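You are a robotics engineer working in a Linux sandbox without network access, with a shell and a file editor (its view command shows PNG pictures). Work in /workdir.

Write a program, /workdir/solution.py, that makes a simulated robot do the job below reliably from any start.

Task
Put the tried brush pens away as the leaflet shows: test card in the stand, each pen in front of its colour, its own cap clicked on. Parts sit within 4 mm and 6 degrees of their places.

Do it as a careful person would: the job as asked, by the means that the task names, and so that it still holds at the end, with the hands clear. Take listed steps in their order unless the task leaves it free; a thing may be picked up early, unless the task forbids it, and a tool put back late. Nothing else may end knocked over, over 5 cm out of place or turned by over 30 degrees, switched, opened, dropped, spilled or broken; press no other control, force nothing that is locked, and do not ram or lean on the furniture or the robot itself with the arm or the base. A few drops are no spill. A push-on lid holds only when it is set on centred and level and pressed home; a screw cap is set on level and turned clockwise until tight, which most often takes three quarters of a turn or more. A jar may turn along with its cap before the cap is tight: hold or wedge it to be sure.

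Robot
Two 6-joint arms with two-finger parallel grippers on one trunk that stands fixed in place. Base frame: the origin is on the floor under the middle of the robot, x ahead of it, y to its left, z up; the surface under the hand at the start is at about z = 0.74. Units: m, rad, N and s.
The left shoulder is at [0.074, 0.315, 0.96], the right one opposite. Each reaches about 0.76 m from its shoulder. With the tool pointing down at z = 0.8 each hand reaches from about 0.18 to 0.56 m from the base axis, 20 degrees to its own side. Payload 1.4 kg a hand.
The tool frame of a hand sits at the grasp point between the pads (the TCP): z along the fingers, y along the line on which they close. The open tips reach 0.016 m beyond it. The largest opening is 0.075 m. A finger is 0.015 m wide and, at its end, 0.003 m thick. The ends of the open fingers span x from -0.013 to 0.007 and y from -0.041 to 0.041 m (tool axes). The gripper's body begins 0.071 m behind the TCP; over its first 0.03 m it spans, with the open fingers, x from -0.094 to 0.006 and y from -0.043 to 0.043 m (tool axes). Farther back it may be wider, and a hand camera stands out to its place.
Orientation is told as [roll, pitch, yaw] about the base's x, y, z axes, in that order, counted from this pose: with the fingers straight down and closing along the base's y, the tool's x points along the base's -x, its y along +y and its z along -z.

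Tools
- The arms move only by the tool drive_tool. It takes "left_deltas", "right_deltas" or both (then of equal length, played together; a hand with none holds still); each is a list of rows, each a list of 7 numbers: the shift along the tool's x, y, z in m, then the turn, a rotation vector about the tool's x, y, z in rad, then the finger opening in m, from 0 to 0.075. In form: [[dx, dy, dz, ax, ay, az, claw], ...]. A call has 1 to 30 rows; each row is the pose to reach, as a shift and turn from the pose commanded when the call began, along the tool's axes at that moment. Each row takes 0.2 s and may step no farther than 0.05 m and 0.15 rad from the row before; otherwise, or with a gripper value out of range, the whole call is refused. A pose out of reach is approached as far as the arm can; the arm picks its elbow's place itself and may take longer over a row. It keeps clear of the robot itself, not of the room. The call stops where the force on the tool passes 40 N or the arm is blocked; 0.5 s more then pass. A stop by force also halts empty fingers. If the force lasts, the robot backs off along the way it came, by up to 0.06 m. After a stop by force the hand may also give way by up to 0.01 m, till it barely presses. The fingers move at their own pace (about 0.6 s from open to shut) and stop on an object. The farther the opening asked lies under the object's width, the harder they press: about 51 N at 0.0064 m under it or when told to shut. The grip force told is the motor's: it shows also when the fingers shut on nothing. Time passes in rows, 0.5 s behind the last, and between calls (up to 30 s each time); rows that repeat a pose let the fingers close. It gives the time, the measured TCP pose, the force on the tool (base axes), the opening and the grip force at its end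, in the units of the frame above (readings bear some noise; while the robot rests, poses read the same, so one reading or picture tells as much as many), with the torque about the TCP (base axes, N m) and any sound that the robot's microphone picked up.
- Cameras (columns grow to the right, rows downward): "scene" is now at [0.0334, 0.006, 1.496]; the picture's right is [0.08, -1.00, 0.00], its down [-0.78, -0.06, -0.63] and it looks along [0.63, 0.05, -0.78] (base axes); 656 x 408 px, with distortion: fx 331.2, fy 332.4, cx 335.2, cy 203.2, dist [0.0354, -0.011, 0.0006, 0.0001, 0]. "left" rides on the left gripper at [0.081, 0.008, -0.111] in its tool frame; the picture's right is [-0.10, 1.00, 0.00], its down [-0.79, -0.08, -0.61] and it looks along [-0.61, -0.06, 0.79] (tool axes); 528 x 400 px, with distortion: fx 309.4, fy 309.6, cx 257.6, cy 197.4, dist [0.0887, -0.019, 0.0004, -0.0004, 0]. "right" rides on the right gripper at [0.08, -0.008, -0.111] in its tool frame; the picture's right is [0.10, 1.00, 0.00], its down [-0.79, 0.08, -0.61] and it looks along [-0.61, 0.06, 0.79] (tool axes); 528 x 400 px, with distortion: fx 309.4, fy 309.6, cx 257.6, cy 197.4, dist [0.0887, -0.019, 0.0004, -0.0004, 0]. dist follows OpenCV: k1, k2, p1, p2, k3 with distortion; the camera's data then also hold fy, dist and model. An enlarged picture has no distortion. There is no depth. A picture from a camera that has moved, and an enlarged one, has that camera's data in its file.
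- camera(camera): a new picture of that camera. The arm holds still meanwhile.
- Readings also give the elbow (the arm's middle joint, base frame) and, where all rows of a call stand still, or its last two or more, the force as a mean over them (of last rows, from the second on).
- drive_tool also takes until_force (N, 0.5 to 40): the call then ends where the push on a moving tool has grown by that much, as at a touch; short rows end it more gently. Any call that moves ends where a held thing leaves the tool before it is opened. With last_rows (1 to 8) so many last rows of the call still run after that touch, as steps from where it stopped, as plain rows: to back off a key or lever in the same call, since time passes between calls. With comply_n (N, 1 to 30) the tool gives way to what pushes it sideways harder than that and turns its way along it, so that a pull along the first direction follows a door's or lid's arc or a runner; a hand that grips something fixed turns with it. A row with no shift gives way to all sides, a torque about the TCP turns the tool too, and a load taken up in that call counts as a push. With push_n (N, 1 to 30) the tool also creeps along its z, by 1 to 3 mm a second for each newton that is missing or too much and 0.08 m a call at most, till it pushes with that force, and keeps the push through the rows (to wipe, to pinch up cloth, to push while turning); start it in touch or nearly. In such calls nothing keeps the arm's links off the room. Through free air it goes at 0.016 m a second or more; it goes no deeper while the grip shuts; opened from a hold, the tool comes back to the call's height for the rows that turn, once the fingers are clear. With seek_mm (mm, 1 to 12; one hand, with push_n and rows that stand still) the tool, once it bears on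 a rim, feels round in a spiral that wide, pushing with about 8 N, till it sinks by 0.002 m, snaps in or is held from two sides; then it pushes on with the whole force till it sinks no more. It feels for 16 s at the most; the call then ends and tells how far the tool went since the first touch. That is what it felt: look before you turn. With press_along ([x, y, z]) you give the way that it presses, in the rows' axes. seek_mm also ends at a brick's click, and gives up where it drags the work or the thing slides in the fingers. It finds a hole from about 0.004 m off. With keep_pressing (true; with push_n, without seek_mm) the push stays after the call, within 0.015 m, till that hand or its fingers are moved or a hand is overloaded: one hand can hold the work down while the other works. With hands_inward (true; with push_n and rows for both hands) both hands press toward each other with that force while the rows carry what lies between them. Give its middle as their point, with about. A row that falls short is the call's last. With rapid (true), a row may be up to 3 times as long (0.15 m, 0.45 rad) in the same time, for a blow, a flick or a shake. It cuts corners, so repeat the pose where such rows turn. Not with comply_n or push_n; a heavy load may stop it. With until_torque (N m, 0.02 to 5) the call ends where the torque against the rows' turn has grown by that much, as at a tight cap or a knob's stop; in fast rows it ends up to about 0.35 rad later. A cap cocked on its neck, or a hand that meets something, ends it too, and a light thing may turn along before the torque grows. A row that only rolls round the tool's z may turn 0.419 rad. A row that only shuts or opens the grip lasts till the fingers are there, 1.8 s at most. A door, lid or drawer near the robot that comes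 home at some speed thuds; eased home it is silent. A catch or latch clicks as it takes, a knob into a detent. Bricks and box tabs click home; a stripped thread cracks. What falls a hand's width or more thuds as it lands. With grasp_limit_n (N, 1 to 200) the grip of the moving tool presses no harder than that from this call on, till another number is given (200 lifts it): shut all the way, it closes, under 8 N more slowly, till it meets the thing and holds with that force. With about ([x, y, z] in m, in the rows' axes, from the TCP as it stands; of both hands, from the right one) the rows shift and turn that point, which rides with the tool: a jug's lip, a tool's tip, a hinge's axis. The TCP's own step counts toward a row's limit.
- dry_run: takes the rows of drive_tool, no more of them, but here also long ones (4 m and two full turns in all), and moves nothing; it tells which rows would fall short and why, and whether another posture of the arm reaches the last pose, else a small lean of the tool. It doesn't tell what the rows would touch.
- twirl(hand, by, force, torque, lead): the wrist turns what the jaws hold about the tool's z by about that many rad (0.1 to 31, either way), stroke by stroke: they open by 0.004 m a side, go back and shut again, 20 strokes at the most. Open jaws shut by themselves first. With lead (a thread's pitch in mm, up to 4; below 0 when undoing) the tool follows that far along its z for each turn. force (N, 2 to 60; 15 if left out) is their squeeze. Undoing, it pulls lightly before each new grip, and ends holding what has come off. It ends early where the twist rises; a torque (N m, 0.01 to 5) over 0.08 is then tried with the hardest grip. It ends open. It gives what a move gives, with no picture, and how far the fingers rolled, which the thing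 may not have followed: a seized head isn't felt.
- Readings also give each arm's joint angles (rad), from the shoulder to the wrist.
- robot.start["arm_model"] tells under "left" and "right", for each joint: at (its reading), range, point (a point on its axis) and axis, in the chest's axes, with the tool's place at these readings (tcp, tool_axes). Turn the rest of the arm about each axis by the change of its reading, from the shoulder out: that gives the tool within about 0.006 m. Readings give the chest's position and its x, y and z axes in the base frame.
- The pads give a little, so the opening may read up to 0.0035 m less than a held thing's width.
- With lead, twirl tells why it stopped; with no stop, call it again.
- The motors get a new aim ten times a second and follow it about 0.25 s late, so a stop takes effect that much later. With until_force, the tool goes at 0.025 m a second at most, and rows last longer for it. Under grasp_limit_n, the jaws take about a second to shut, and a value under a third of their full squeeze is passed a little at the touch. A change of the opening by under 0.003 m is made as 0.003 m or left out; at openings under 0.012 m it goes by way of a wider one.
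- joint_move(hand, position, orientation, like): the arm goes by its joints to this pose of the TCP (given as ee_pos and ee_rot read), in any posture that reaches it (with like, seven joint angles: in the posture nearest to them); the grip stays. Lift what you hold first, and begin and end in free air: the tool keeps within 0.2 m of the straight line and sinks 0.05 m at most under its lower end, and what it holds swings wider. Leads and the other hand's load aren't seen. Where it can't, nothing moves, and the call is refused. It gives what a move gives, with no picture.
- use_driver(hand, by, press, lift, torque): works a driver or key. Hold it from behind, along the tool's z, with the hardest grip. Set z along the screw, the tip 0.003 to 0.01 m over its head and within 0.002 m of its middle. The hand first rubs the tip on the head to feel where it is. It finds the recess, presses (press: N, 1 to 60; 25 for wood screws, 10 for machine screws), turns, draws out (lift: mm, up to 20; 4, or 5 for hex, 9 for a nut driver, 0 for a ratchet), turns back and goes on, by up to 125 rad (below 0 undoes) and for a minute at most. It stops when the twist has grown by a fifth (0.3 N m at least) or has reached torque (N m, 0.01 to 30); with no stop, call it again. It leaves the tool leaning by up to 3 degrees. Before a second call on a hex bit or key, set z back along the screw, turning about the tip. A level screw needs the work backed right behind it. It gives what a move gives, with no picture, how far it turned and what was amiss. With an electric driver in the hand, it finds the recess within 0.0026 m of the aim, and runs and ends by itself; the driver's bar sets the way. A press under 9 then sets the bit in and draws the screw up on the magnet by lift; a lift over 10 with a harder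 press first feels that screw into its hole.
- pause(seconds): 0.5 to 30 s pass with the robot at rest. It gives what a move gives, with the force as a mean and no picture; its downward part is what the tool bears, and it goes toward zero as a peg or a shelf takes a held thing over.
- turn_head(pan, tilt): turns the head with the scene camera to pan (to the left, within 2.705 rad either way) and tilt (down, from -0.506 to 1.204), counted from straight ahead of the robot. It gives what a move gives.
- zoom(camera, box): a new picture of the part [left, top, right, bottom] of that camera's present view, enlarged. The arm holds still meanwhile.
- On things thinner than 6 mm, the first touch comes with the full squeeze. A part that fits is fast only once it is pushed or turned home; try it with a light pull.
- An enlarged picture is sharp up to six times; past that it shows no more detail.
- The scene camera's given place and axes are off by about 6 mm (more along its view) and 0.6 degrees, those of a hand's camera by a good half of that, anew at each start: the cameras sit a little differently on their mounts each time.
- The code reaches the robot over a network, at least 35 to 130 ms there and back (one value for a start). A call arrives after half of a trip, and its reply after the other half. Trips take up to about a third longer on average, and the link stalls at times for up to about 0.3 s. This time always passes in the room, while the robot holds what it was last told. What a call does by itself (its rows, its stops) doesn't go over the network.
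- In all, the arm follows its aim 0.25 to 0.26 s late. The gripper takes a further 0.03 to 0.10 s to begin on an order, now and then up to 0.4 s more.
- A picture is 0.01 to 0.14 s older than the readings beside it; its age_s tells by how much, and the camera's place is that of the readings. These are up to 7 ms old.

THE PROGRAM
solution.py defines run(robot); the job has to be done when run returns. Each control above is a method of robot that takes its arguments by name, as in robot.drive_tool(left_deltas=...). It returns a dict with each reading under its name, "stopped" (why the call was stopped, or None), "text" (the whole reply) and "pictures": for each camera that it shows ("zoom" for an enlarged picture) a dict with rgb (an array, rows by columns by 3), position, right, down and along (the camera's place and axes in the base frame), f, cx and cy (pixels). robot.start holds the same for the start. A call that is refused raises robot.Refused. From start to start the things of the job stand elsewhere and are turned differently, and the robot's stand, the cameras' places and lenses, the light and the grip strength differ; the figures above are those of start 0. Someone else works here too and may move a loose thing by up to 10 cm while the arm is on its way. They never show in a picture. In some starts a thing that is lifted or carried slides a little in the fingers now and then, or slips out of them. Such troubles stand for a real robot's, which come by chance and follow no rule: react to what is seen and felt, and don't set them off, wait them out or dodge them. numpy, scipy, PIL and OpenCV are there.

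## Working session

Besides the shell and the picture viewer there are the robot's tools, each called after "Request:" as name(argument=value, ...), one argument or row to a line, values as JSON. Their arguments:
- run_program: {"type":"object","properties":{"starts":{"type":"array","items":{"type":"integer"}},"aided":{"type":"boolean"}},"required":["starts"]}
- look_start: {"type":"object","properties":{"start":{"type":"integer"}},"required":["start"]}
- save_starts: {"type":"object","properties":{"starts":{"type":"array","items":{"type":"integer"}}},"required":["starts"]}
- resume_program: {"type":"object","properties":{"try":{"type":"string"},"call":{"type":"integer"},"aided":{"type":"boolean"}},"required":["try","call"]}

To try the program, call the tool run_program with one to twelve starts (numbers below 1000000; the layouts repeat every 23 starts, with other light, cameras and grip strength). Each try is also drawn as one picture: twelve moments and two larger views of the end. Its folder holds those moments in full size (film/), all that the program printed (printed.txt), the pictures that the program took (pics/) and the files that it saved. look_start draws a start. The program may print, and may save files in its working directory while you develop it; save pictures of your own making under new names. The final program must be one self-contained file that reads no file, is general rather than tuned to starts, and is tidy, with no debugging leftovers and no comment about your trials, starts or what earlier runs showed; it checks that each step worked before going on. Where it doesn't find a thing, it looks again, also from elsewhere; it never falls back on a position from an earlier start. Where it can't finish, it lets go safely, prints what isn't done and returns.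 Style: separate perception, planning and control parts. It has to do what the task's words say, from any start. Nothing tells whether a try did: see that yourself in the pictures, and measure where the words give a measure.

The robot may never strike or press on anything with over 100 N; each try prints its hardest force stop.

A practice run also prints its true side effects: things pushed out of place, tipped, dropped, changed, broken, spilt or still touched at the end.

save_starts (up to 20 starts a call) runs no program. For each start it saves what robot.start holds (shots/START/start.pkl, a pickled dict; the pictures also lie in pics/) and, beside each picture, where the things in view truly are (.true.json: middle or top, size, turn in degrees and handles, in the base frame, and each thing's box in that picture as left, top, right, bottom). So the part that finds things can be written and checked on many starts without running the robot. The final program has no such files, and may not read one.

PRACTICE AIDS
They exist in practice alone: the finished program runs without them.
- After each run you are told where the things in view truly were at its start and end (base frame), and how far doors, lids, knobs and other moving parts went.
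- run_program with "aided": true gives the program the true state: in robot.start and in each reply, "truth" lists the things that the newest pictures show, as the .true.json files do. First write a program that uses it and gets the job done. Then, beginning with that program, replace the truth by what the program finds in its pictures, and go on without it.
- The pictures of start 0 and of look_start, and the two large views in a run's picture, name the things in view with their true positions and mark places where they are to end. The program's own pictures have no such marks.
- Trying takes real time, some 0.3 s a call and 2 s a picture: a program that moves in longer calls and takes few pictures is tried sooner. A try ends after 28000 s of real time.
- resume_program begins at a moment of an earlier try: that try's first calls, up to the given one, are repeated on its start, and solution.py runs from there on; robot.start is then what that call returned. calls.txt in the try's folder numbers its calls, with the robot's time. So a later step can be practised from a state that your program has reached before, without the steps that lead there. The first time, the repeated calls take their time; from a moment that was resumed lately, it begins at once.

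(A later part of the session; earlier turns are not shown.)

Request:
run_program(
  starts=[5,10,11,22],
  aided=true,
)

```text
start 5: the program ran to its end; ended at 184 s after 94 calls; force stops 0; side effects: none; picture: runs/017_start5/film.png
truly, at the start (base frame, m): pen test card middle [0.74, -0.35, 0.808], turned -85.0 degrees; red brush pen middle [0.578, 0.38, 0.76], turned -79.0 degrees; orange brush pen middle [0.61, 0.223, 0.76], turned -79.0 degrees; yellow brush pen middle [0.594, 0.302, 0.76], turned -79.0 degrees; green brush pen middle [0.57, 0.42, 0.76], turned -79.0 degrees; blue brush pen middle [0.602, 0.263, 0.76], turned -79.0 degrees; purple brush pen middle [0.586, 0.341, 0.76], turned -79.0 degrees; red pen cap middle [0.492, -0.204, 0.756], turned -55.0 degrees; orange pen cap middle [0.531, -0.161, 0.77], turned -90.0 degrees; yellow pen cap middle [0.481, -0.161, 0.77], turned -90.0 degrees; green pen cap middle [0.531, -0.211, 0.77], turned -90.0 degrees; blue pen cap middle [0.475, -0.095, 0.756], turned -91.0 degrees; purple pen cap middle [0.521, -0.097, 0.756], turned -22.0 degrees; notched pen rest middle [0.572, 0.318, 0.749], turned -79.0 degrees
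truly, at the end (base frame, m): pen test card middle [0.74, -0.35, 0.808], turned -85.0 degrees; red brush pen middle [0.578, 0.38, 0.76], turned -79.0 degrees; orange brush pen middle [0.61, 0.223, 0.76], turned -79.0 degrees; yellow brush pen middle [0.594, 0.302, 0.76], turned -79.0 degrees; green brush pen middle [0.57, 0.42, 0.76], turned -79.0 degrees; blue brush pen middle [0.602, 0.263, 0.76], turned -79.0 degrees; purple brush pen middle [0.586, 0.341, 0.76], turned -79.0 degrees; red pen cap middle [0.492, -0.204, 0.756], turned -55.0 degrees; orange pen cap middle [0.531, -0.161, 0.77], turned -90.0 degrees; yellow pen cap middle [0.481, -0.161, 0.77], turned -90.0 degrees; green pen cap middle [0.531, -0.211, 0.77], turned -90.0 degrees; blue pen cap middle [0.475, -0.095, 0.756], turned -91.0 degrees; purple pen cap middle [0.521, -0.097, 0.756], turned -22.0 degrees
state known at call 68

start 10: the program ran to its end; ended at 340 s after 162 calls; force stops 0; side effects: brush card is still touched; picture: runs/017_start10/film.png
truly, at the start (base frame, m): pen test card middle [0.798, -0.316, 0.808], turned -118.0 degrees; red brush pen middle [0.571, 0.382, 0.76], turned -98.0 degrees; orange brush pen middle [0.549, 0.224, 0.76], turned -98.0 degrees; yellow brush pen middle [0.56, 0.303, 0.76], turned -98.0 degrees; green brush pen middle [0.577, 0.422, 0.76], turned -98.0 degrees; blue brush pen middle [0.555, 0.263, 0.76], turned -98.0 degrees; purple brush pen middle [0.566, 0.343, 0.76], turned -98.0 degrees; red pen cap middle [0.458, -0.268, 0.755], turned -129.0 degrees; orange pen cap middle [0.544, -0.297, 0.755], turned -67.0 degrees; yellow pen cap middle [0.489, -0.246, 0.77], turned -121.0 degrees; green pen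 cap middle [0.517, -0.325, 0.755], turned 178.0 degrees; blue pen cap middle [0.515, -0.204, 0.77], turned -121.0 degrees; purple pen cap middle [0.558, -0.23, 0.77], turned -121.0 degrees; notched pen rest middle [0.545, 0.325, 0.749], turned -98.0 degrees; wooden peg board middle [0.511, -0.259, 0.75], turned -121.0 degrees
truly, at the end (base frame, m): pen test card middle [0.617, -0.018, 0.853], turned -91.0 degrees; red brush pen middle [0.571, 0.382, 0.76], turned -98.0 degrees; orange brush pen middle [0.549, 0.224, 0.76], turned -98.0 degrees; yellow brush pen middle [0.56, 0.303, 0.76], turned -98.0 degrees; green brush pen middle [0.577, 0.422, 0.76], turned -98.0 degrees; blue brush pen middle [0.555, 0.263, 0.76], turned -98.0 degrees; purple brush pen middle [0.566, 0.343, 0.76], turned -98.0 degrees; red pen cap middle [0.458, -0.268, 0.755], turned -129.0 degrees; orange pen cap middle [0.544, -0.297, 0.755], turned -67.0 degrees; yellow pen cap middle [0.489, -0.246, 0.77], turned -121.0 degrees; green pen cap middle [0.517, -0.325, 0.755], turned 178.0 degrees; blue pen cap middle [0.515, -0.204, 0.77], turned -121.0 degrees; purple pen cap middle [0.558, -0.23, 0.77], turned -121.0 degrees; pink pen stand middle [0.597, -0.022, 0.76], turned -93.0 degrees; wooden peg board middle [0.511, -0.259, 0.75], turned -121.0 degrees; wooden card rest middle [0.795, -0.316, 0.751], turned -137.0 degrees
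state known at call 60
state held at call 87
n_stand())
                                                                               ~~~~~~~~~~~~~~~~~~~~^^
  File "solution.py", line 1881, in things_in_stand
    return sum([part.kind.shape.at(part.frame) for part in self.parts if part.placed], Shape())
                ~~~~~~~~~~~~~~~~~~^^^^^^^^^^^^
  File "solution.py", line 330, in at
    normals = self.solids[..., :3] @ frame[:3, :3].T
                                     ~~~~~^^^^^^^^
TypeError: 'NoneType' object is not subscriptable

start 11: the program ran to its end; ended at 319 s after 159 calls; force stops 0; side effects: brush card is still touched; picture: runs/017_start11/film.png
truly, at the start (base frame, m): pen test card middle [0.664, -0.269, 0.808], turned -115.0 degrees; red brush pen middle [0.486, 0.41, 0.76], turned -63.0 degrees; yellow brush pen middle [0.522, 0.339, 0.76], turned -63.0 degrees; green brush pen middle [0.467, 0.446, 0.76], turned -63.0 degrees; blue brush pen middle [0.541, 0.304, 0.76], turned -63.0 degrees; purple brush pen middle [0.504, 0.375, 0.76], turned -63.0 degrees; red pen cap middle [0.44, -0.295, 0.77], turned -95.0 degrees; orange pen cap middle [0.495, -0.25, 0.77], turned -95.0 degrees; yellow pen cap middle [0.445, -0.246, 0.77], turned -95.0 degrees; green pen cap middle [0.5, -0.313, 0.755], turned 83.0 degrees; blue pen cap middle [0.458, -0.206, 0.756], turned 149.0 degrees; purple pen cap middle [0.499, -0.2, 0.77], turned -95.0 degrees; wooden peg board middle [0.47, -0.248, 0.75], turned -95.0 degrees; pink pen stand middle [0.6, 0.03, 0.76], turned -90.0 degrees; notched pen rest middle [0.497, 0.349, 0.749], turned -63.0 degrees
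truly, at the end (base frame, m): pen test card middle [0.626, 0.033, 0.858], turned -91.0 degrees; red brush pen middle [0.486, 0.41, 0.76], turned -63.0 degrees; orange brush pen middle [0.559, 0.268, 0.76], turned -63.0 degrees; yellow brush pen middle [0.522, 0.339, 0.76], turned -63.0 degrees; green brush pen middle [0.467, 0.446, 0.76], turned -63.0 degrees; blue brush pen middle [0.541, 0.304, 0.76], turned -63.0 degrees; purple brush pen middle [0.504, 0.375, 0.76], turned -63.0 degrees; red pen cap middle [0.44, -0.295, 0.77], turned -95.0 degrees; orange pen cap middle [0.495, -0.25, 0.77], turned -95.0 degrees; yellow pen cap middle [0.445, -0.246, 0.77], turned -95.0 degrees; green pen cap middle [0.5, -0.313, 0.755], turned 83.0 degrees; blue pen cap middle [0.458, -0.206, 0.756], turned 149.0 degrees; purple pen cap middle [0.499, -0.2, 0.77], turned -95.0 degrees; pink pen stand middle [0.6, 0.029, 0.76], turned -90.0 degrees; leaflet middle [0.791, 0.092, 0.873], turned -83.0 degrees; wooden card rest middle [0.659, -0.266, 0.751], turned -121.0 degrees
state known at call 67
state held at call 83
n_stand())
                                                                               ~~~~~~~~~~~~~~~~~~~~^^
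  File "solution.py", line 1881, in things_in_stand
    return sum([part.kind.shape.at(part.frame) for part in self.parts if part.placed], Shape())
                ~~~~~~~~~~~~~~~~~~^^^^^^^^^^^^
  File "solution.py", line 330, in at
    normals = self.solids[..., :3] @ frame[:3, :3].T
                                     ~~~~~^^^^^^^^
TypeError: 'NoneType' object is not subscriptable

start 22: the program ran to its end; ended at 351 s after 163 calls; force stops 0; side effects: none; picture: runs/017_start22/film.png
truly, at the start (base frame, m): pen test card middle [0.723, -0.354, 0.808], turned -78.0 degrees; red brush pen middle [0.528, 0.323, 0.76], turned -88.0 degrees; orange brush pen middle [0.534, 0.163, 0.76], turned -88.0 degrees; yellow brush pen middle [0.531, 0.243, 0.76], turned -88.0 degrees; green brush pen middle [0.527, 0.363, 0.76], turned -88.0 degrees; blue brush pen middle [0.533, 0.203, 0.76], turned -88.0 degrees; purple brush pen middle [0.53, 0.283, 0.76], turned -88.0 degrees; red pen cap middle [0.375, -0.217, 0.77], turned -86.0 degrees; orange pen cap middle [0.433, -0.147, 0.756], turned 160.0 degrees; yellow pen cap middle [0.371, -0.167, 0.77], turned -86.0 degrees; green pen cap middle [0.424, -0.213, 0.77], turned -86.0 degrees; blue pen cap middle [0.367, -0.117, 0.77], turned -86.0 degrees; purple pen cap middle [0.417, -0.113, 0.77], turned -86.0 degrees; wooden peg board middle [0.396, -0.165, 0.75], turned -86.0 degrees; pink pen stand middle [0.6, -0.02, 0.76], turned -90.0 degrees; notched pen rest middle [0.513, 0.262, 0.749], turned -88.0 degrees
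truly, at the end (base frame, m): pen test card middle [0.629, -0.018, 0.813], turned -90.0 degrees; red brush pen middle [0.528, 0.323, 0.76], turned -88.0 degrees; orange brush pen middle [0.534, 0.163, 0.76], turned -88.0 degrees; yellow brush pen middle [0.531, 0.243, 0.76], turned -88.0 degrees; green brush pen middle [0.527, 0.363, 0.76], turned -88.0 degrees; blue brush pen middle [0.533, 0.203, 0.76], turned -88.0 degrees; purple brush pen middle [0.53, 0.283, 0.76], turned -88.0 degrees; red pen cap middle [0.375, -0.217, 0.77], turned -86.0 degrees; orange pen cap middle [0.433, -0.147, 0.756], turned 160.0 degrees; yellow pen cap middle [0.371, -0.167, 0.77], turned -86.0 degrees; green pen cap middle [0.424, -0.213, 0.77], turned -86.0 degrees; blue pen cap middle [0.367, -0.117, 0.77], turned -86.0 degrees; purple pen cap middle [0.417, -0.113, 0.77], turned -86.0 degrees
state known at call 60
state held at call 110
```

```bash
cd /workdir && for r in runs/017_start*; do echo $r; grep -v -E "seek|sight" $r/notes.txt | sed "s/'name': 'pen test card', //; s/'size': [^]]*], //" | cut -c1-170; done
```

```text
runs/017_start10
#65 168s stand [-0.  -0.   0.2]
#79 186s   seen True (array([-0.8,  0.3, -0. ]), 'err[1 0 0] tilt 2.9/2')
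#81 188s   seen True (array([-0.3,  0.1, -0. ]), 'err[1 0 0] tilt 3.0/2')
#81 188s pick card right 2.69 y-113 z85 a75.0 f-1 0.075 dip 16
#83 194s   close_in right miss [-0.3  1.  -0.3]
#87 202s   grip y-112 z86 a75.6 f-1 -> y-112 z88 a74.6 f-1 1 1.00 err[1 0 1] tilt 2.8/2
#87 202s mount right 0.79 y-112 z88 a74.6 f-1
#97 228s   zigzag 9 [ -0.2 -22. ] [ 1.8 -1.2  4.3]
#107 243s   zigzag 9 [ 7.2 -9.4] [ 2.7 -1.3 -1.4]
#112 248s   level [ 3.7 -0.3] [ 4.1 -1.9 -0.6]
#122 262s   zigzag 9 [ -0.2 -24.1] [ 1.8 -2.7  4. ]
#132 277s   zigzag 9 [ 7.4 -8.4] [-2.4  1.2 -1.2]
#137 282s   level [6.8 7.6] [ 4.3 -0.3 -0.7]
#143 290s   through [0.629, -0.022, 0.813] 2 [-4.9  0.7 -0.5]
#144 291s SETBACK out of the right hand's reach
#150 308s stand [-0.2 -1.8 -4. ]
#155 318s   seen True (array([-1.7,  0.2,  0.3]), 'err[-1  0  0] tilt 2.0/2')
#155 318s pick card right 0.73 y-113 z50 a60.0 f-1 0.075 dip 30
#157 324s   close_in right miss [2.8 0.2 6.4]
#160 329s   grip y-113 z50 a59.6 f-1 -> y-115 z50 a59.9 f-1 1 1.00 err[-2 -1  2] tilt 2.2/3
#160 329s mount right 0.34 y-115 z50 a59.9 f-1
#162 340s           ~~~~~~~~~~~~~~~~~~~~~^^^^^^^^^^^^^^^^^^^^^^^
    view = self.rig.look(camera, points, 0.012 if camera == "scene" else 0.04, self.things_in_stand())
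                                                                               ~~~~~~~~~~~~~~~~~~~~^^
  File "solution.py", line 1881, in things_in_stand
    return sum([part.kind.shape.at(part.frame) for part in self.parts if part.placed], Shape())
                ~~~~~~~~~~~~~~~~~~^^^^^^^^^^^^
  File "solution.py", line 330, in at
    normals = self.solids[..., :3] @ frame[:3, :3].T
                                     ~~~~~^^^^^^^^
TypeError: 'NoneType' object is not subscriptable

runs/017_start11
#72 166s stand [-0.  0.  0.]
#77 175s   seen True (array([-2. ,  0.7,  0.4]), 'err[-2  0  1] tilt 2.5/2')
#77 175s pick card right 0.59 y-115 z115 a75.0 f-1 0.075 dip 15
#80 183s   close_in right miss [ 0.4  1.7 -2.4]
#83 188s   grip y-117 z117 a75.2 f-1 -> y-118 z118 a75.0 f-1 1 1.00 err[0 0 2] tilt 2.7/2
#83 188s mount right 0.35 y-118 z118 a75.0 f-1
#92 212s   zigzag 6 [10.3 -5.3] [ 5.6  0.1 -1.6]
#97 217s   level [ 9.9 -0.4] [ 5.3  0.7 -2.2]
#107 230s   zigzag 6 [ -0.4 -22.8] [ 3.2 -2.5  5.1]
#116 241s   zigzag 6 [ -0.5 -21.9] [ 2.9 -0.5  3.3]
#126 255s   zigzag 6 [ 9.9 -8.3] [ 4.5 -0.8 -1. ]
#131 260s   level [ 9.7 10.4] [-0.1  1.1 -1.1]
#138 268s   through [0.626, 0.03, 0.813] 2 [-4.1  0.2  1. ]
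#139 269s SETBACK out of the right hand's reach
#144 285s stand [-0.4 -0.5 -4.5]
#149 294s   seen True (array([-1.7, -0.2,  0.4]), 'err[-1 -1  0] tilt 1.1/2')
#151 296s   seen True (array([0.1, 0. , 0.3]), 'err[-1 -1  1] tilt 1.2/2')
#151 296s pick card right 0.31 y-92 z115 a80.0 f-1 0.035 dip 10
#154 304s   close_in right miss [-2.2  0.1 -5.7]
#157 308s   grip y-92 z119 a79.9 f-1 -> y-93 z119 a80.0 f-1 1 1.00 err[ 2 -1  2] tilt 1.0/1
#157 308s mount right 0.19 y-93 z119 a80.0 f-1
#159 319s           ~~~~~~~~~~~~~~~~~~~~~^^^^^^^^^^^^^^^^^^^^^^^
    view = self.rig.look(camera, points, 0.012 if camera == "scene" else 0.04, self.things_in_stand())
                                                                               ~~~~~~~~~~~~~~~~~~~~^^
  File "solution.py", line 1881, in things_in_stand
    return sum([part.kind.shape.at(part.frame) for part in self.parts if part.placed], Shape())
                ~~~~~~~~~~~~~~~~~~^^^^^^^^^^^^
  File "solution.py", line 330, in at
    normals = self.solids[..., :3] @ frame[:3, :3].T
                                     ~~~~~^^^^^^^^
TypeError: 'NoneType' object is not subscriptable

runs/017_start22
#63 152s stand [-0. -0. -0.]
#68 161s   seen True (array([-0. , -0.3,  0. ]), 'err[ 0 -1  0] tilt 2.6/2')
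#68 161s pick card right 7.22 y115 z115 a-75.0 f+1 0.075 dip 16
#71 169s   close_in right miss [-2.2 -0.6 -2.6]
#75 177s   grip y116 z115 a-75.1 f+1 -> y114 z117 a-74.3 f+1 1 0.72 err[ 2 -1  2] tilt 3.2/3
#75 177s hand over right 4.72 y-70 z112 a0.0 f+1
#81 198s   grip y114 z117 a-74.3 f+1 -> y114 z119 a-74.7 f+1 1 1.00 err[1 1 1] tilt 87.7/88
#84 206s   close_in left miss [-0.1  1.1  2.1]
#88 211s   grip y-69 z111 a0.0 f+1 -> y-69 z110 a0.2 f+1 1 1.00 err[-1  1  0] tilt 87.1/87
#88 211s hand over left 2.88 y0 z12 a-150.0 f-1
#93 228s   grip y-69 z110 a0.2 f+1 -> y-71 z112 a0.0 f+1 1 1.00 err[2 2 1] tilt 92.4/92
#96 236s   close_in right miss [ 0.5 -0.1  2.1]
#100 241s   grip y0 z12 a-149.7 f-1 -> y0 z12 a-149.7 f-1 1 1.00 err[ 1  1 -1] tilt 92.4/93
#100 241s hand over right 1.65 y92 z115 a-70.0 f+1
#104 251s   grip y0 z12 a-149.7 f-1 -> y-0 z11 a-149.7 f-1 1 1.00 err[2 0 1] tilt 88.7/89
#106 257s   close_in left miss [-0.5  0.1 -0.9]
#110 262s   grip y92 z115 a-70.2 f+1 -> y91 z116 a-70.2 f+1 1 1.00 err[2 1 0] tilt 88.6/88
#110 262s mount left 0.36 y91 z116 a-70.2 f+1
#119 288s   zigzag 6 [ -0.6 -18.8] [0.6 1.4 3.8]
#129 302s   zigzag 6 [ 9.9 -5.9] [ 4.1 -0.8 -0.2]
#134 307s   level [ 5.6 -1.2] [-4.4 -0.2  0.7]
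#144 320s   zigzag 6 [10.  -4.1] [ 6.1 -0.9 -0.1]
#149 325s   level [8.6 9.2] [-0.2  1.   0.5]
#156 332s   through [0.629, -0.018, 0.813] 2 [-4.8  0.7  0.4]
#158 335s DONE True
#163 351s stand [-0.4  1.   4.8]
#163 351s {'centre': [0.629, -0.018, 0.813], 'yaw': -90.0, 'tilt': 2, 'foot_top_z': [0.751, 0.876]}
runs/017_start5
#71 160s stand [-0.  -0.  -0.1]
#76 168s   seen True (array([-0.1, -0.1,  0.1]), 'err[ 0 -1  0] tilt 2.6/2')
#76 168s SETBACK no way to take the card
#78 173s stand [0. 0. 0.]
#81 173s SETBACK no way to take the card
#82 0s stand [-0. -0.  0.]
#85 0s SETBACK no way to take the card
#86 0s stand [-0.  0. -0.]
#89 0s SETBACK no way to take the card
#90 0s stand [ 0.  0. -0.]
#93 0s SETBACK no way to take the card
#93 0s DONE False
#94 0s stand [-0. -0.  0.]
#94 0s {'centre': [0.74, -0.35, 0.808], 'yaw': -85.0, 'tilt': 2, 'foot_top_z': [0.746, 0.87]}
```

```bash
cd /workdir; ls; wc -l parts/*.py; cat build.sh
```

```text
V0.pkl
__pycache__
build.sh
e1.py
e10.py
e11.py
e2.py
e3.py
e4.py
e5.py
e6.py
e7.py
e8.py
e9.py
fitm.py
fitm2.py
g0.py
g1.py
geo.py
geo2.py
hull.py
k0.py
lag.py
lib.py
mock.py
mont.py
parts
pics
runs
sfm.py
shots
sim.py
solution.py
src
stands0.json
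start0
t1.py
t10.py
t11.py
t12.py
t13.py
t14.py
t15.py
t2.py
t3.py
t4.py
t5.py
t6.py
t7.py
t8.py
t9.py
t9b.py
tr.py
truths.py
   295 parts/00_base.py
   169 parts/10_shapes.py
   363 parts/20_vision.py
   325 parts/25_things.py
   110 parts/30_paths.py
   379 parts/35_plans.py
   192 parts/40_control.py
   248 parts/50_setup.py
   356 parts/60_job.py
  2437 total
#!/bin/bash
# build.sh [experiment.py] [watchdog seconds]: dev build; build.sh final: the plain program (lines ending in #D dropped)
cd /workdir
if [ "$1" = final ]; then cat parts/*.py | grep -v '#D$' > solution.py; else
{ cat parts/*.py; sed "s/WATCH/${2:-1500}/" src/dev.py; [ -n "$1" ] && cat $1; } > solution.py; fi
python3 -m py_compile solution.py
```

```bash
cd /workdir; cat parts/00_base.py parts/10_shapes.py
```

```text
"""Put the brush pens away: card into the stand, pens into their holes, caps on.

The file has five parts: geometry, perception, planning, control and the job.
The world frame is the base frame as the head camera sees it, levelled on the stand.
"""
import collections
import functools
import itertools
import math

import cv2
import numpy as np
from scipy.optimize import least_squares
from scipy.sparse.csgraph import dijkstra
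from scipy.spatial import ConvexHull
from scipy.spatial.transform import Rotation

# =============================================================================
# Geometry: the parts, rigid motions and the arms
# =============================================================================

HANDS = ("left", "right")
UP = np.array([0.0, 0.0, 1.0])
TABLE_Z = 0.74
STAND_Z = 0.78

# The stand's frame lies on its top, in the middle of the row of holes.
HOLES = np.array([[0.0, 0.042 * (2.5 - i), 0.0] for i in range(6)])
HOLE_RADIUS, HOLE_DEPTH = 0.0073, 0.029
SLOT_X, SLOT_WIDTH, SLOT_DEPTH = 0.0457, 0.004, 0.029
STAND_FRONT, STAND_BACK, STAND_LENGTH = -0.0251, 0.0606, 0.276

CARD_LENGTH, CARD_HEIGHT, CARD_THICKNESS = 0.250, 0.124, 0.003


class Setback(Exception):
    """A step did not work out; it may be tried again."""


def unit(v):
    v = np.asarray(v, float)
    return v / np.maximum(np.linalg.norm(v, axis=-1, keepdims=True), 1e-12)


def norm(v):
    return np.linalg.norm(v, axis=-1)


def dot(a, b):
    return (np.asarray(a) * np.asarray(b)).sum(-1)


def across(v, axis):
    """The part of v that is square to a unit axis."""
    return v - dot(v, axis)[..., None] * axis


def rotation(v):
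    v = np.array(v, float)
    return Rotation.from_rotvec(v.reshape(-1, 3)).as_matrix().reshape(v.shape + (3,))


def turn_of(matrix):
    return Rotation.from_matrix(matrix.reshape(-1, 3, 3)).as_rotvec().reshape(matrix.shape[:-1])


def about(axis, angle):
    """Rotations about the x (0), y (1) or z (2) axis."""
    angle = np.asarray(angle, float)
    i, j = (axis + 1) % 3, (axis + 2) % 3
    matrix = np.zeros(angle.shape + (3, 3))
    matrix[..., axis, axis] = 1.0
    matrix[..., i, i] = matrix[..., j, j] = np.cos(angle)
    matrix[..., j, i] = np.sin(angle)
    matrix[..., i, j] = -np.sin(angle)
    return matrix


def turn_between(a, b):
    """The least rotation that takes the direction a to b."""
    axis = np.cross(a, b)
    return rotation(unit(axis) * math.atan2(norm(axis), dot(a, b)))


def pose(matrix=np.eye(3), position=(0.0, 0.0, 0.0)):
    matrix, position = np.asarray(matrix), np.asarray(position)
    result = np.zeros(np.broadcast_shapes(matrix.shape[:-2], position.shape[:-1]) + (4, 4))
    result[..., :3, :3], result[..., :3, 3], result[..., 3, 3] = matrix, position, 1.0
    return result


def axes(x, y, z):
    return np.stack(np.broadcast_arrays(x, y, z), axis=-1)


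def upright_on(z, position):
    """A pose with the given z axis."""
    z = unit(z)
    x = unit(across(np.eye(3)[np.argmin(abs(z))], z))
    return pose(axes(x, np.cross(z, x), z), position)


def inverse(frame):
    back = np.swapaxes(frame[..., :3, :3], -1, -2)
    return pose(back, -(back @ frame[..., :3, 3:])[..., 0])


def place(frame, points):
    """Points (n by 3) of a frame, or of many frames, in the frame's parent."""
    points = np.asarray(points, float)
    if points.ndim == 1:
        return frame[..., :3, :3] @ points + frame[..., :3, 3]
    return points @ np.swapaxes(frame[..., :3, :3], -1, -2) + frame[..., None, :3, 3]


def shifted(frame, offset):
    return pose(frame[..., :3, :3], frame[..., :3, 3] + offset)


def nudge(x):
    """The pose made of a shift x[:3] and a rotation vector x[3:]."""
    return pose(rotation(x[..., 3:]), x[..., :3])


def gap(a, b):
    """Shift and turn from pose a to pose b, in their parent's axes."""
    turn = turn_of(b[..., :3, :3] @ np.swapaxes(a[..., :3, :3], -1, -2))
    return np.concatenate([b[..., :3, 3] - a[..., :3, 3], turn], axis=-1)


def between(a, b, share):
    step = gap(a, b) * np.asarray(share)[..., None]
    return pose(rotation(step[..., 3:]) @ a[:3, :3], a[:3, 3] + step[..., :3])


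def squared_up(frame):
    u, _, vt = np.linalg.svd(frame[:3, :3])
    return pose(u @ vt, frame[:3, 3])


TOOL_DOWN = np.diag([-1.0, 1.0, -1.0])
TOOL_AHEAD = np.array([[0.0, 0.0, 1.0], [0.0, 1.0, 0.0], [-1.0, 0.0, 0.0]])


def pointing(position, yaw, pitch, roll=0.0):
    """A tool pose from its heading, its dip below the level and its roll."""
    return pose(about(2, yaw) @ about(1, pitch) @ about(0, roll) @ TOOL_AHEAD, position)


def reported_pose(reply, hand):
    matrix = Rotation.from_euler("xyz", reply[hand + "_ee_rot"]).as_matrix()
    return pose(matrix @ TOOL_DOWN, reply[hand + "_ee_pos"])


def picture_pose(picture):
    return squared_up(pose(axes(picture["right"], picture["down"], picture["along"]),
                           picture["position"]))


class Arm:
    """Kinematics of an arm, as read and as it truly stands.

    Joints: yaw, shoulder, elbow, wrist pitch, wrist yaw, roll. The errors are those of
    the base (6), the joints' zeros (6), their sag per N m (6) and the camera's mount (6).
    """

    JOINT_AXES = (2, 1, 1, 1, 2, 0)
    LINKS = np.array([[0, 0, 0], [0.02, 0, 0], [0, 0, 0.264], [0.245, 0, 0.06],
                      [0.074, 0, 0], [0, 0, 0]])
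    FLANGE = np.array([0.1663, 0.0, -0.044])
    STRAIGHT_ELBOW = math.atan2(0.06, 0.245)
    LOW = np.array([-2.2, -1.536, STRAIGHT_ELBOW + 0.09, -1.536, -1.536, -2.059])
    HIGH = np.array([2.2, 2.059, 3.054, 1.536, 1.536, 2.059])
    MASSES = np.array([1.47, 0.98, 0.47, 0.4, 0.7])
    USUAL_ERRORS = np.r_[np.zeros(12), 0, 0.001, 0.0003, 0.0085, 0.0095, 0.009, np.zeros(6)]
    STIFFNESS = np.array([350.0, 350.0, 350.0, 13.0, 14.0, 15.0])
    PLAY = np.array([0.0, 0.0, 0.0, 0.0025, 0.0025, 0.0025])
    ERROR_SPREAD = np.r_[[0.01] * 3, [0.015] * 3, 0.02, 0.02, 0.02, 0.05, 0.05, 0.05,
                         1e-6, 0.0004, 0.0006, 0.002, 0.003, 0.002, [0.002] * 3, [0.005] * 3]

    def __init__(self, hand):
        self.hand = hand
        self.side = 1.0 if hand == "left" else -1.0
        self.origin = np.array([0.06, 0.3 * self.side, 0.96])
        self.errors = self.USUAL_ERRORS.copy()
        side = self.side
        self.given_mount = squared_up(pose(
            [[-0.0976 * side, -0.7869, -0.6094], [0.9952, -0.0773 * side, -0.0597 * side],
             [0.0, -0.6123, 0.7906]], [0.0805, 0.0077 * side, -0.1104]))

    # ---- as read

    def chain(self, q):
        """Each link's rotation and joint point from the arm's origin, and the tool's pose."""
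        q = np.asarray(q, float) - [0, 0, math.pi / 2, 0, 0, 0]
        matrix, point = np.eye(3), np.zeros(q.shape[:-1] + (3,))
        matrices, points = [], []
        for i, axis in enumerate(self.JOINT_AXES):
            point = point + matrix @ self.LINKS[i]
            matrix = matrix @ about(axis, q[..., i])
            matrices.append(matrix)
            points.append(point)
        tool = pose(matrix @ TOOL_AHEAD, point + matrix @ self.FLANGE)
        return np.stack(matrices, -3), np.stack(points, -2), tool

    def joint_axes(self, matrices):
        return np.stack([matrices[..., i, :, a] for i, a in enumerate(self.JOINT_AXES)], -2)

    def read_pose(self, q):
        return shifted(self.chain(q)[2], self.origin)

    def jacobian(self, q, point=(0.0, 0.0, 0.0)):
        """How a point of the tool shifts and turns with each joint (6 by 6)."""
        matrices, points, tool = self.chain(q)
        directions = self.joint_axes(matrices)
        return np.hstack([np.cross(directions, place(tool, point) - points), directions]).T

    def joints_in(self, reply):
        """The joint angles of a reply, sharpened with its finer tool pose."""
        j, side = reply[self.hand + "_joint angles"], self.side
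        q = np.array([-side * j[0], j[1], j[3], j[4], side * (j[5] - math.pi / 2), -side * j[6]])
        weights = np.array([3.0, 3.0, 3.0, 1.0, 1.0, 1.0])
        miss = weights * gap(self.read_pose(q), reported_pose(reply, self.hand))
        matrix = weights[:, None] * self.jacobian(q)
        return q + np.linalg.solve(matrix.T @ matrix + np.eye(6), matrix.T @ miss)

    def joint_list(self, q):
        """Joint angles in the robot's own order and signs."""
        side = self.side
        return [float(v) for v in (-side * q[0], q[1], 0.0, q[2], q[3],
                                   math.pi / 2 + side * q[4], -side * q[5])]

    def inverse_kinematics(self, tool):
        """Joints for tool poses given from the arm's origin, and the reach left over."""
        x, z = tool[..., :3, 0], tool[..., :3, 2]
        wrist = tool[..., :3, 3] - self.FLANGE[0] * z + self.FLANGE[2] * x
        yaw = np.arctan2(wrist[..., 1], wrist[..., 0])
        c, s = np.cos(yaw), np.sin(yaw)
        wrist_yaw = np.arcsin(np.clip(z[..., 1] * c - z[..., 0] * s, -1, 1))
        dip = np.arctan2(-z[..., 2], z[..., 0] * c + z[..., 1] * s)
        back = np.stack([np.sin(dip) * c, np.sin(dip) * s, np.cos(dip)], -1)
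        roll = np.arctan2(dot(x, np.cross(back, z)), -dot(x, back))
        out = norm(wrist[..., :2]) - self.LINKS[1, 0] - self.LINKS[4, 0] * np.cos(dip)
        rise = wrist[..., 2] + self.LINKS[4, 0] * np.sin(dip)
        upper, fore, span = norm(self.LINKS[2]), norm(self.LINKS[3]), np.hypot(out, rise)
        bend = np.arccos(np.clip((span ** 2 - upper ** 2 - fore ** 2) / (2 * upper * fore), -1, 1))
        shoulder = np.arctan2(out, rise) - np.arctan2(fore * np.sin(bend), upper + fore * np.cos(bend))
        elbow = bend + self.STRAIGHT_ELBOW
        pitch = (dip - shoulder - elbow + 1.5 * math.pi) % (2 * math.pi) - math.pi
        return np.stack([yaw, shoulder, elbow, pitch, wrist_yaw, roll], -1), upper + fore - span

    # ---- as it truly stands

    def weight_torques(self, q):
        matrices, points, tool = self.chain(q)
        middles = np.concatenate([(points[..., 1:4, :] + points[..., 2:5, :]) / 2, points[..., 4:5, :],
                                  place(tool, [[-0.035, 0.0, -0.09]])], -2)
        weights = 9.81 * np.cumsum(self.MASSES[::-1])[::-1]
        moments = 9.81 * np.flip(np.cumsum(np.flip(middles * self.MASSES[:, None], -2), -2), -2)
        levers = moments - weights[:, None] * points[..., 1:, :]
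        torques = dot(np.cross(levers, -UP), self.joint_axes(matrices)[..., 1:, :])
        return np.concatenate([np.zeros(torques.shape[:-1] + (1,)), torques], -1)

    def slip(self, q):
        """How far each joint truly stands beyond its reading."""
        torques = self.weight_torques(q)
        return self.errors[6:12] + self.errors[12:18] * torques + self.PLAY * np.tanh(torques / 0.1)

    @property
    def base(self):
        return shifted(nudge(self.errors[:6]), self.origin)

    @property
    def mount(self):
        return self.given_mount @ nudge(self.errors[18:])

    def tool(self, q):
        return self.base @ self.chain(q + self.slip(q))[2]

    def camera(self, q):
        return self.tool(q) @ self.mount

    def strain(self, q, point, force):
        """How far beyond q the joints must be told to go for a point of the tool to push."""
        return (force @ self.jacobian(q, point)[:3]) * (1 / self.STIFFNESS + self.USUAL_ERRORS[12:18])

    def solve(self, tool):
        """The readings at which the tool truly has a pose, and how much room is left.

        The room is the least distance to a joint's end in rad; it is negative out of reach.
        """
        true, spare = self.inverse_kinematics(inverse(self.base) @ tool)
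        q = true - self.slip(true)
        room = np.minimum(np.minimum(q, true) - self.LOW, self.HIGH - np.maximum(q, true)).min(-1)
        return q, np.where(spare > 0, room, np.minimum(room, 10 * spare))


# ---- shapes, for hiding things in pictures and for keeping clear of them

SIDES = 10


def hull(corners):
    """The planes round some corners, as SIDES rows of normal and offset."""
    planes = np.unique(ConvexHull(corners).equations.round(5), axis=0)
    return planes[np.arange(max(SIDES, len(planes))) % len(planes)]


def box_corners(low, high):
    return np.array(list(itertools.product(*zip(low, high))), float)


def chain_of_balls(start, end, radius, spacing):
    """Rows of centre and radius along a line."""
    count = max(2, int(math.ceil(norm(np.subtract(end, start)) / spacing)) + 1)
    return np.c_[np.linspace(start, end, count), np.full(count, radius)]


class Shape:
    """Convex solids, with balls and points that sample them."""

    def __init__(self, solids=(), balls=()):
        self.solids = np.reshape(solids, (-1, SIDES, 4))
        self.balls = np.reshape(balls, (-1, 4))

    def __add__(self, other):
        return Shape(np.concatenate([self.solids, other.solids]), np.vstack([self.balls, other.balls]))

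    def at(self, frame):
        normals = self.solids[..., :3] @ frame[:3, :3].T
        offsets = self.solids[..., 3] - normals @ frame[:3, 3]
        return Shape(np.concatenate([normals, offsets[..., None]], -1),
                     np.c_[place(frame, self.balls[:, :3]), self.balls[:, 3]])

    def distance(self, points):
        """A lower bound of each point's distance to the solids; negative inside."""
        flat = points.reshape(-1, 3).T.astype(np.float32)
        nearest = np.full(flat.shape[1], 1.0, np.float32)
        for planes in self.solids.astype(np.float32):
            np.minimum(nearest, (planes[:, :3] @ flat + planes[:, 3:]).max(0), out=nearest)
        return nearest.reshape(points.shape[:-1])

    def near(self, points, reach):
        """What lies within reach of the box round some points."""
        low, high = points.min(0), points.max(0)
        outside = np.maximum(np.maximum(low - self.balls[:, :3], self.balls[:, :3] - high), 0)
        nearest = (np.minimum(self.solids[..., :3] * low, self.solids[..., :3] * high).sum(-1)
                   + self.solids[..., 3]).max(-1)
        return Shape(self.solids[nearest < reach], self.balls[norm(outside) < reach + self.balls[:, 3]])

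    def clearance(self, frames, obstacles, reach=0.03):
        """The gap to the obstacles with this shape at each frame; true up to the reach."""
        flat = frames.reshape(-1, 4, 4)
        gaps = np.full(len(flat), reach)
        for first in range(0, len(flat), 64):
            some = flat[first:first + 64]
            points = place(some, self.balls[:, :3])
            close = obstacles.near(points.reshape(-1, 3), reach + self.balls[:, 3].max())
            out = (close.distance(points) - self.balls[:, 3]).min(1)
            back = self.distance(place(inverse(some), close.balls[:, :3])) - close.balls[:, 3]
            gaps[first:first + 64] = np.minimum(out, back.min(1, initial=reach))
        return gaps.reshape(frames.shape[:-2])

    def hides(self, eye, points, margin=0.0):
        """Which points the solids, grown by a margin, hide from the eye."""
        hidden = np.zeros(len(points), bool)
        for planes in self.solids:
            start = planes[:, :3] @ eye + planes[:, 3] - margin
            if start.max() < 0:
                continue
            slope = (points - eye) @ planes[:, :3].T
            cross = -start / np.where(abs(slope) < 1e-9, 1e-9, slope)
            enter = np.where(slope < -1e-9, cross, 0.0).max(1)
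            leave = np.where(slope >= -1e-9, cross, 1.0).min(1)
            hidden |= enter < np.minimum(leave, 1.0)
        return hidden


def block(low, high, spacing=0.015):
    """A box, sampled along its edges."""
    corners = box_corners(low, high)
    edges = [chain_of_balls(a, b, 0.0, spacing) for a, b in itertools.combinations(corners, 2)
             if np.count_nonzero(a - b) == 1]
    return Shape(hull(corners), np.unique(np.vstack(edges).round(5), axis=0))


def rod(start, end, radius):
    """A cylinder with flat ends."""
    length = norm(np.subtract(end, start))
    angles = np.arange(SIDES - 2) * 2 * math.pi / (SIDES - 2)
    ring = np.c_[np.cos(angles), np.sin(angles), 0 * angles]
    planes = np.vstack([np.c_[ring, np.full(len(ring), -radius)], [0, 0, -1, 0], [0, 0, 1, -length]])
    inset = min(radius, length / 2)
    balls = [chain_of_balls([0, 0, inset], [0, 0, length - inset], radius, max(radius, 0.007))]
    balls += [np.c_[ring * radius + [0, 0, z], 0 * angles] for z in (0.0, length)]
    return Shape(planes, np.vstack(balls)).at(upright_on(np.subtract(end, start), start))


FINGER_REACH = 0.016


@functools.lru_cache(maxsize=None)
def fingers_of(millimetres):
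    tip = np.array([[x, y, FINGER_REACH] for y in (0.0, 0.003) for x in (0.008, -0.012)])
    root = np.array([[x, y, -0.055] for y in (0.0, 0.030) for x in (0.014, -0.094)])
    solids, points = [], []
    for side in (1.0, -1.0):
        near, far = ((corners + [0, millimetres / 2000, 0]) * [1, side, 1] for corners in (tip, root))
        solids.append(hull(np.vstack([near, far])))
        for share in (0.0, 0.1, 0.22, 0.4, 0.7):
            a, b, c, d = near + share * (far - near)
            points += [a, b, c, d, (c + d) / 2]
    return Shape(solids, np.c_[points, np.zeros(len(points))])


def fingers(opening):
    """The two fingers in the tool frame."""
    return fingers_of(round(opening * 1000))


@functools.lru_cache(maxsize=None)
def gripper_body_of(half_width):
    return (block([-0.094, -half_width, -0.092], [0.014, half_width, -0.055], 0.06)
            + block([0.074, -0.024, -0.138], [0.106, 0.024, -0.106], 0.05)
            + Shape(hull(box_corners([-0.014, -0.014, -0.134], [0.074, 0.014, -0.118])),
                    chain_of_balls([0.0, 0, -0.126], [0.07, 0, -0.126], 0.012, 0.025))
            + Shape(rod([-0.044, 0, -0.092], [-0.044, 0, -0.17], 0.036).solids,
                    chain_of_balls([-0.044, 0, -0.11], [-0.044, 0, -0.17], 0.036, 0.03)))


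def gripper_body(opening):
    """Body, camera and motor in the tool frame."""
    return gripper_body_of(round(max(0.05, opening / 2 + 0.034), 3))


def gripper(opening):
    return fingers(opening) + gripper_body(opening)


LINK_RADII = np.array([0.05, 0.04, 0.048])


def link_ends(arm, q):
    """Start and end of the upper arm, the forearm and the wrist."""
    points = place(arm.base, arm.chain(q + arm.slip(q))[1])
    return points[..., 1:4, :], points[..., 2:5, :]


def arm_shape(arm, q, opening):
    shape = gripper(opening).at(arm.tool(q))
    for start, end, radius in zip(*link_ends(arm, q), LINK_RADII):
        beyond = 0.7 * radius * unit(end - start)
        shape = shape + Shape(rod(start - beyond, end + beyond, radius).solids)
    return shape


def link_clearance(arm, q, obstacles):
    """The gap from the forearm and wrist to the obstacles' solids."""
    starts, ends = link_ends(arm, q)
    shares = np.linspace(0, 1, 7)[:, None]
    fore = starts[..., 1:2, :] + shares * (ends - starts)[..., 1:2, :]
    points = np.concatenate([fore, ends[..., 2:3, :]], -2)
    radii = np.r_[[LINK_RADII[1]] * 6, [LINK_RADII[2]] * 2]
    return (obstacles.near(points.reshape(-1, 3), 0.09).distance(points) - radii).min(-1)
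```

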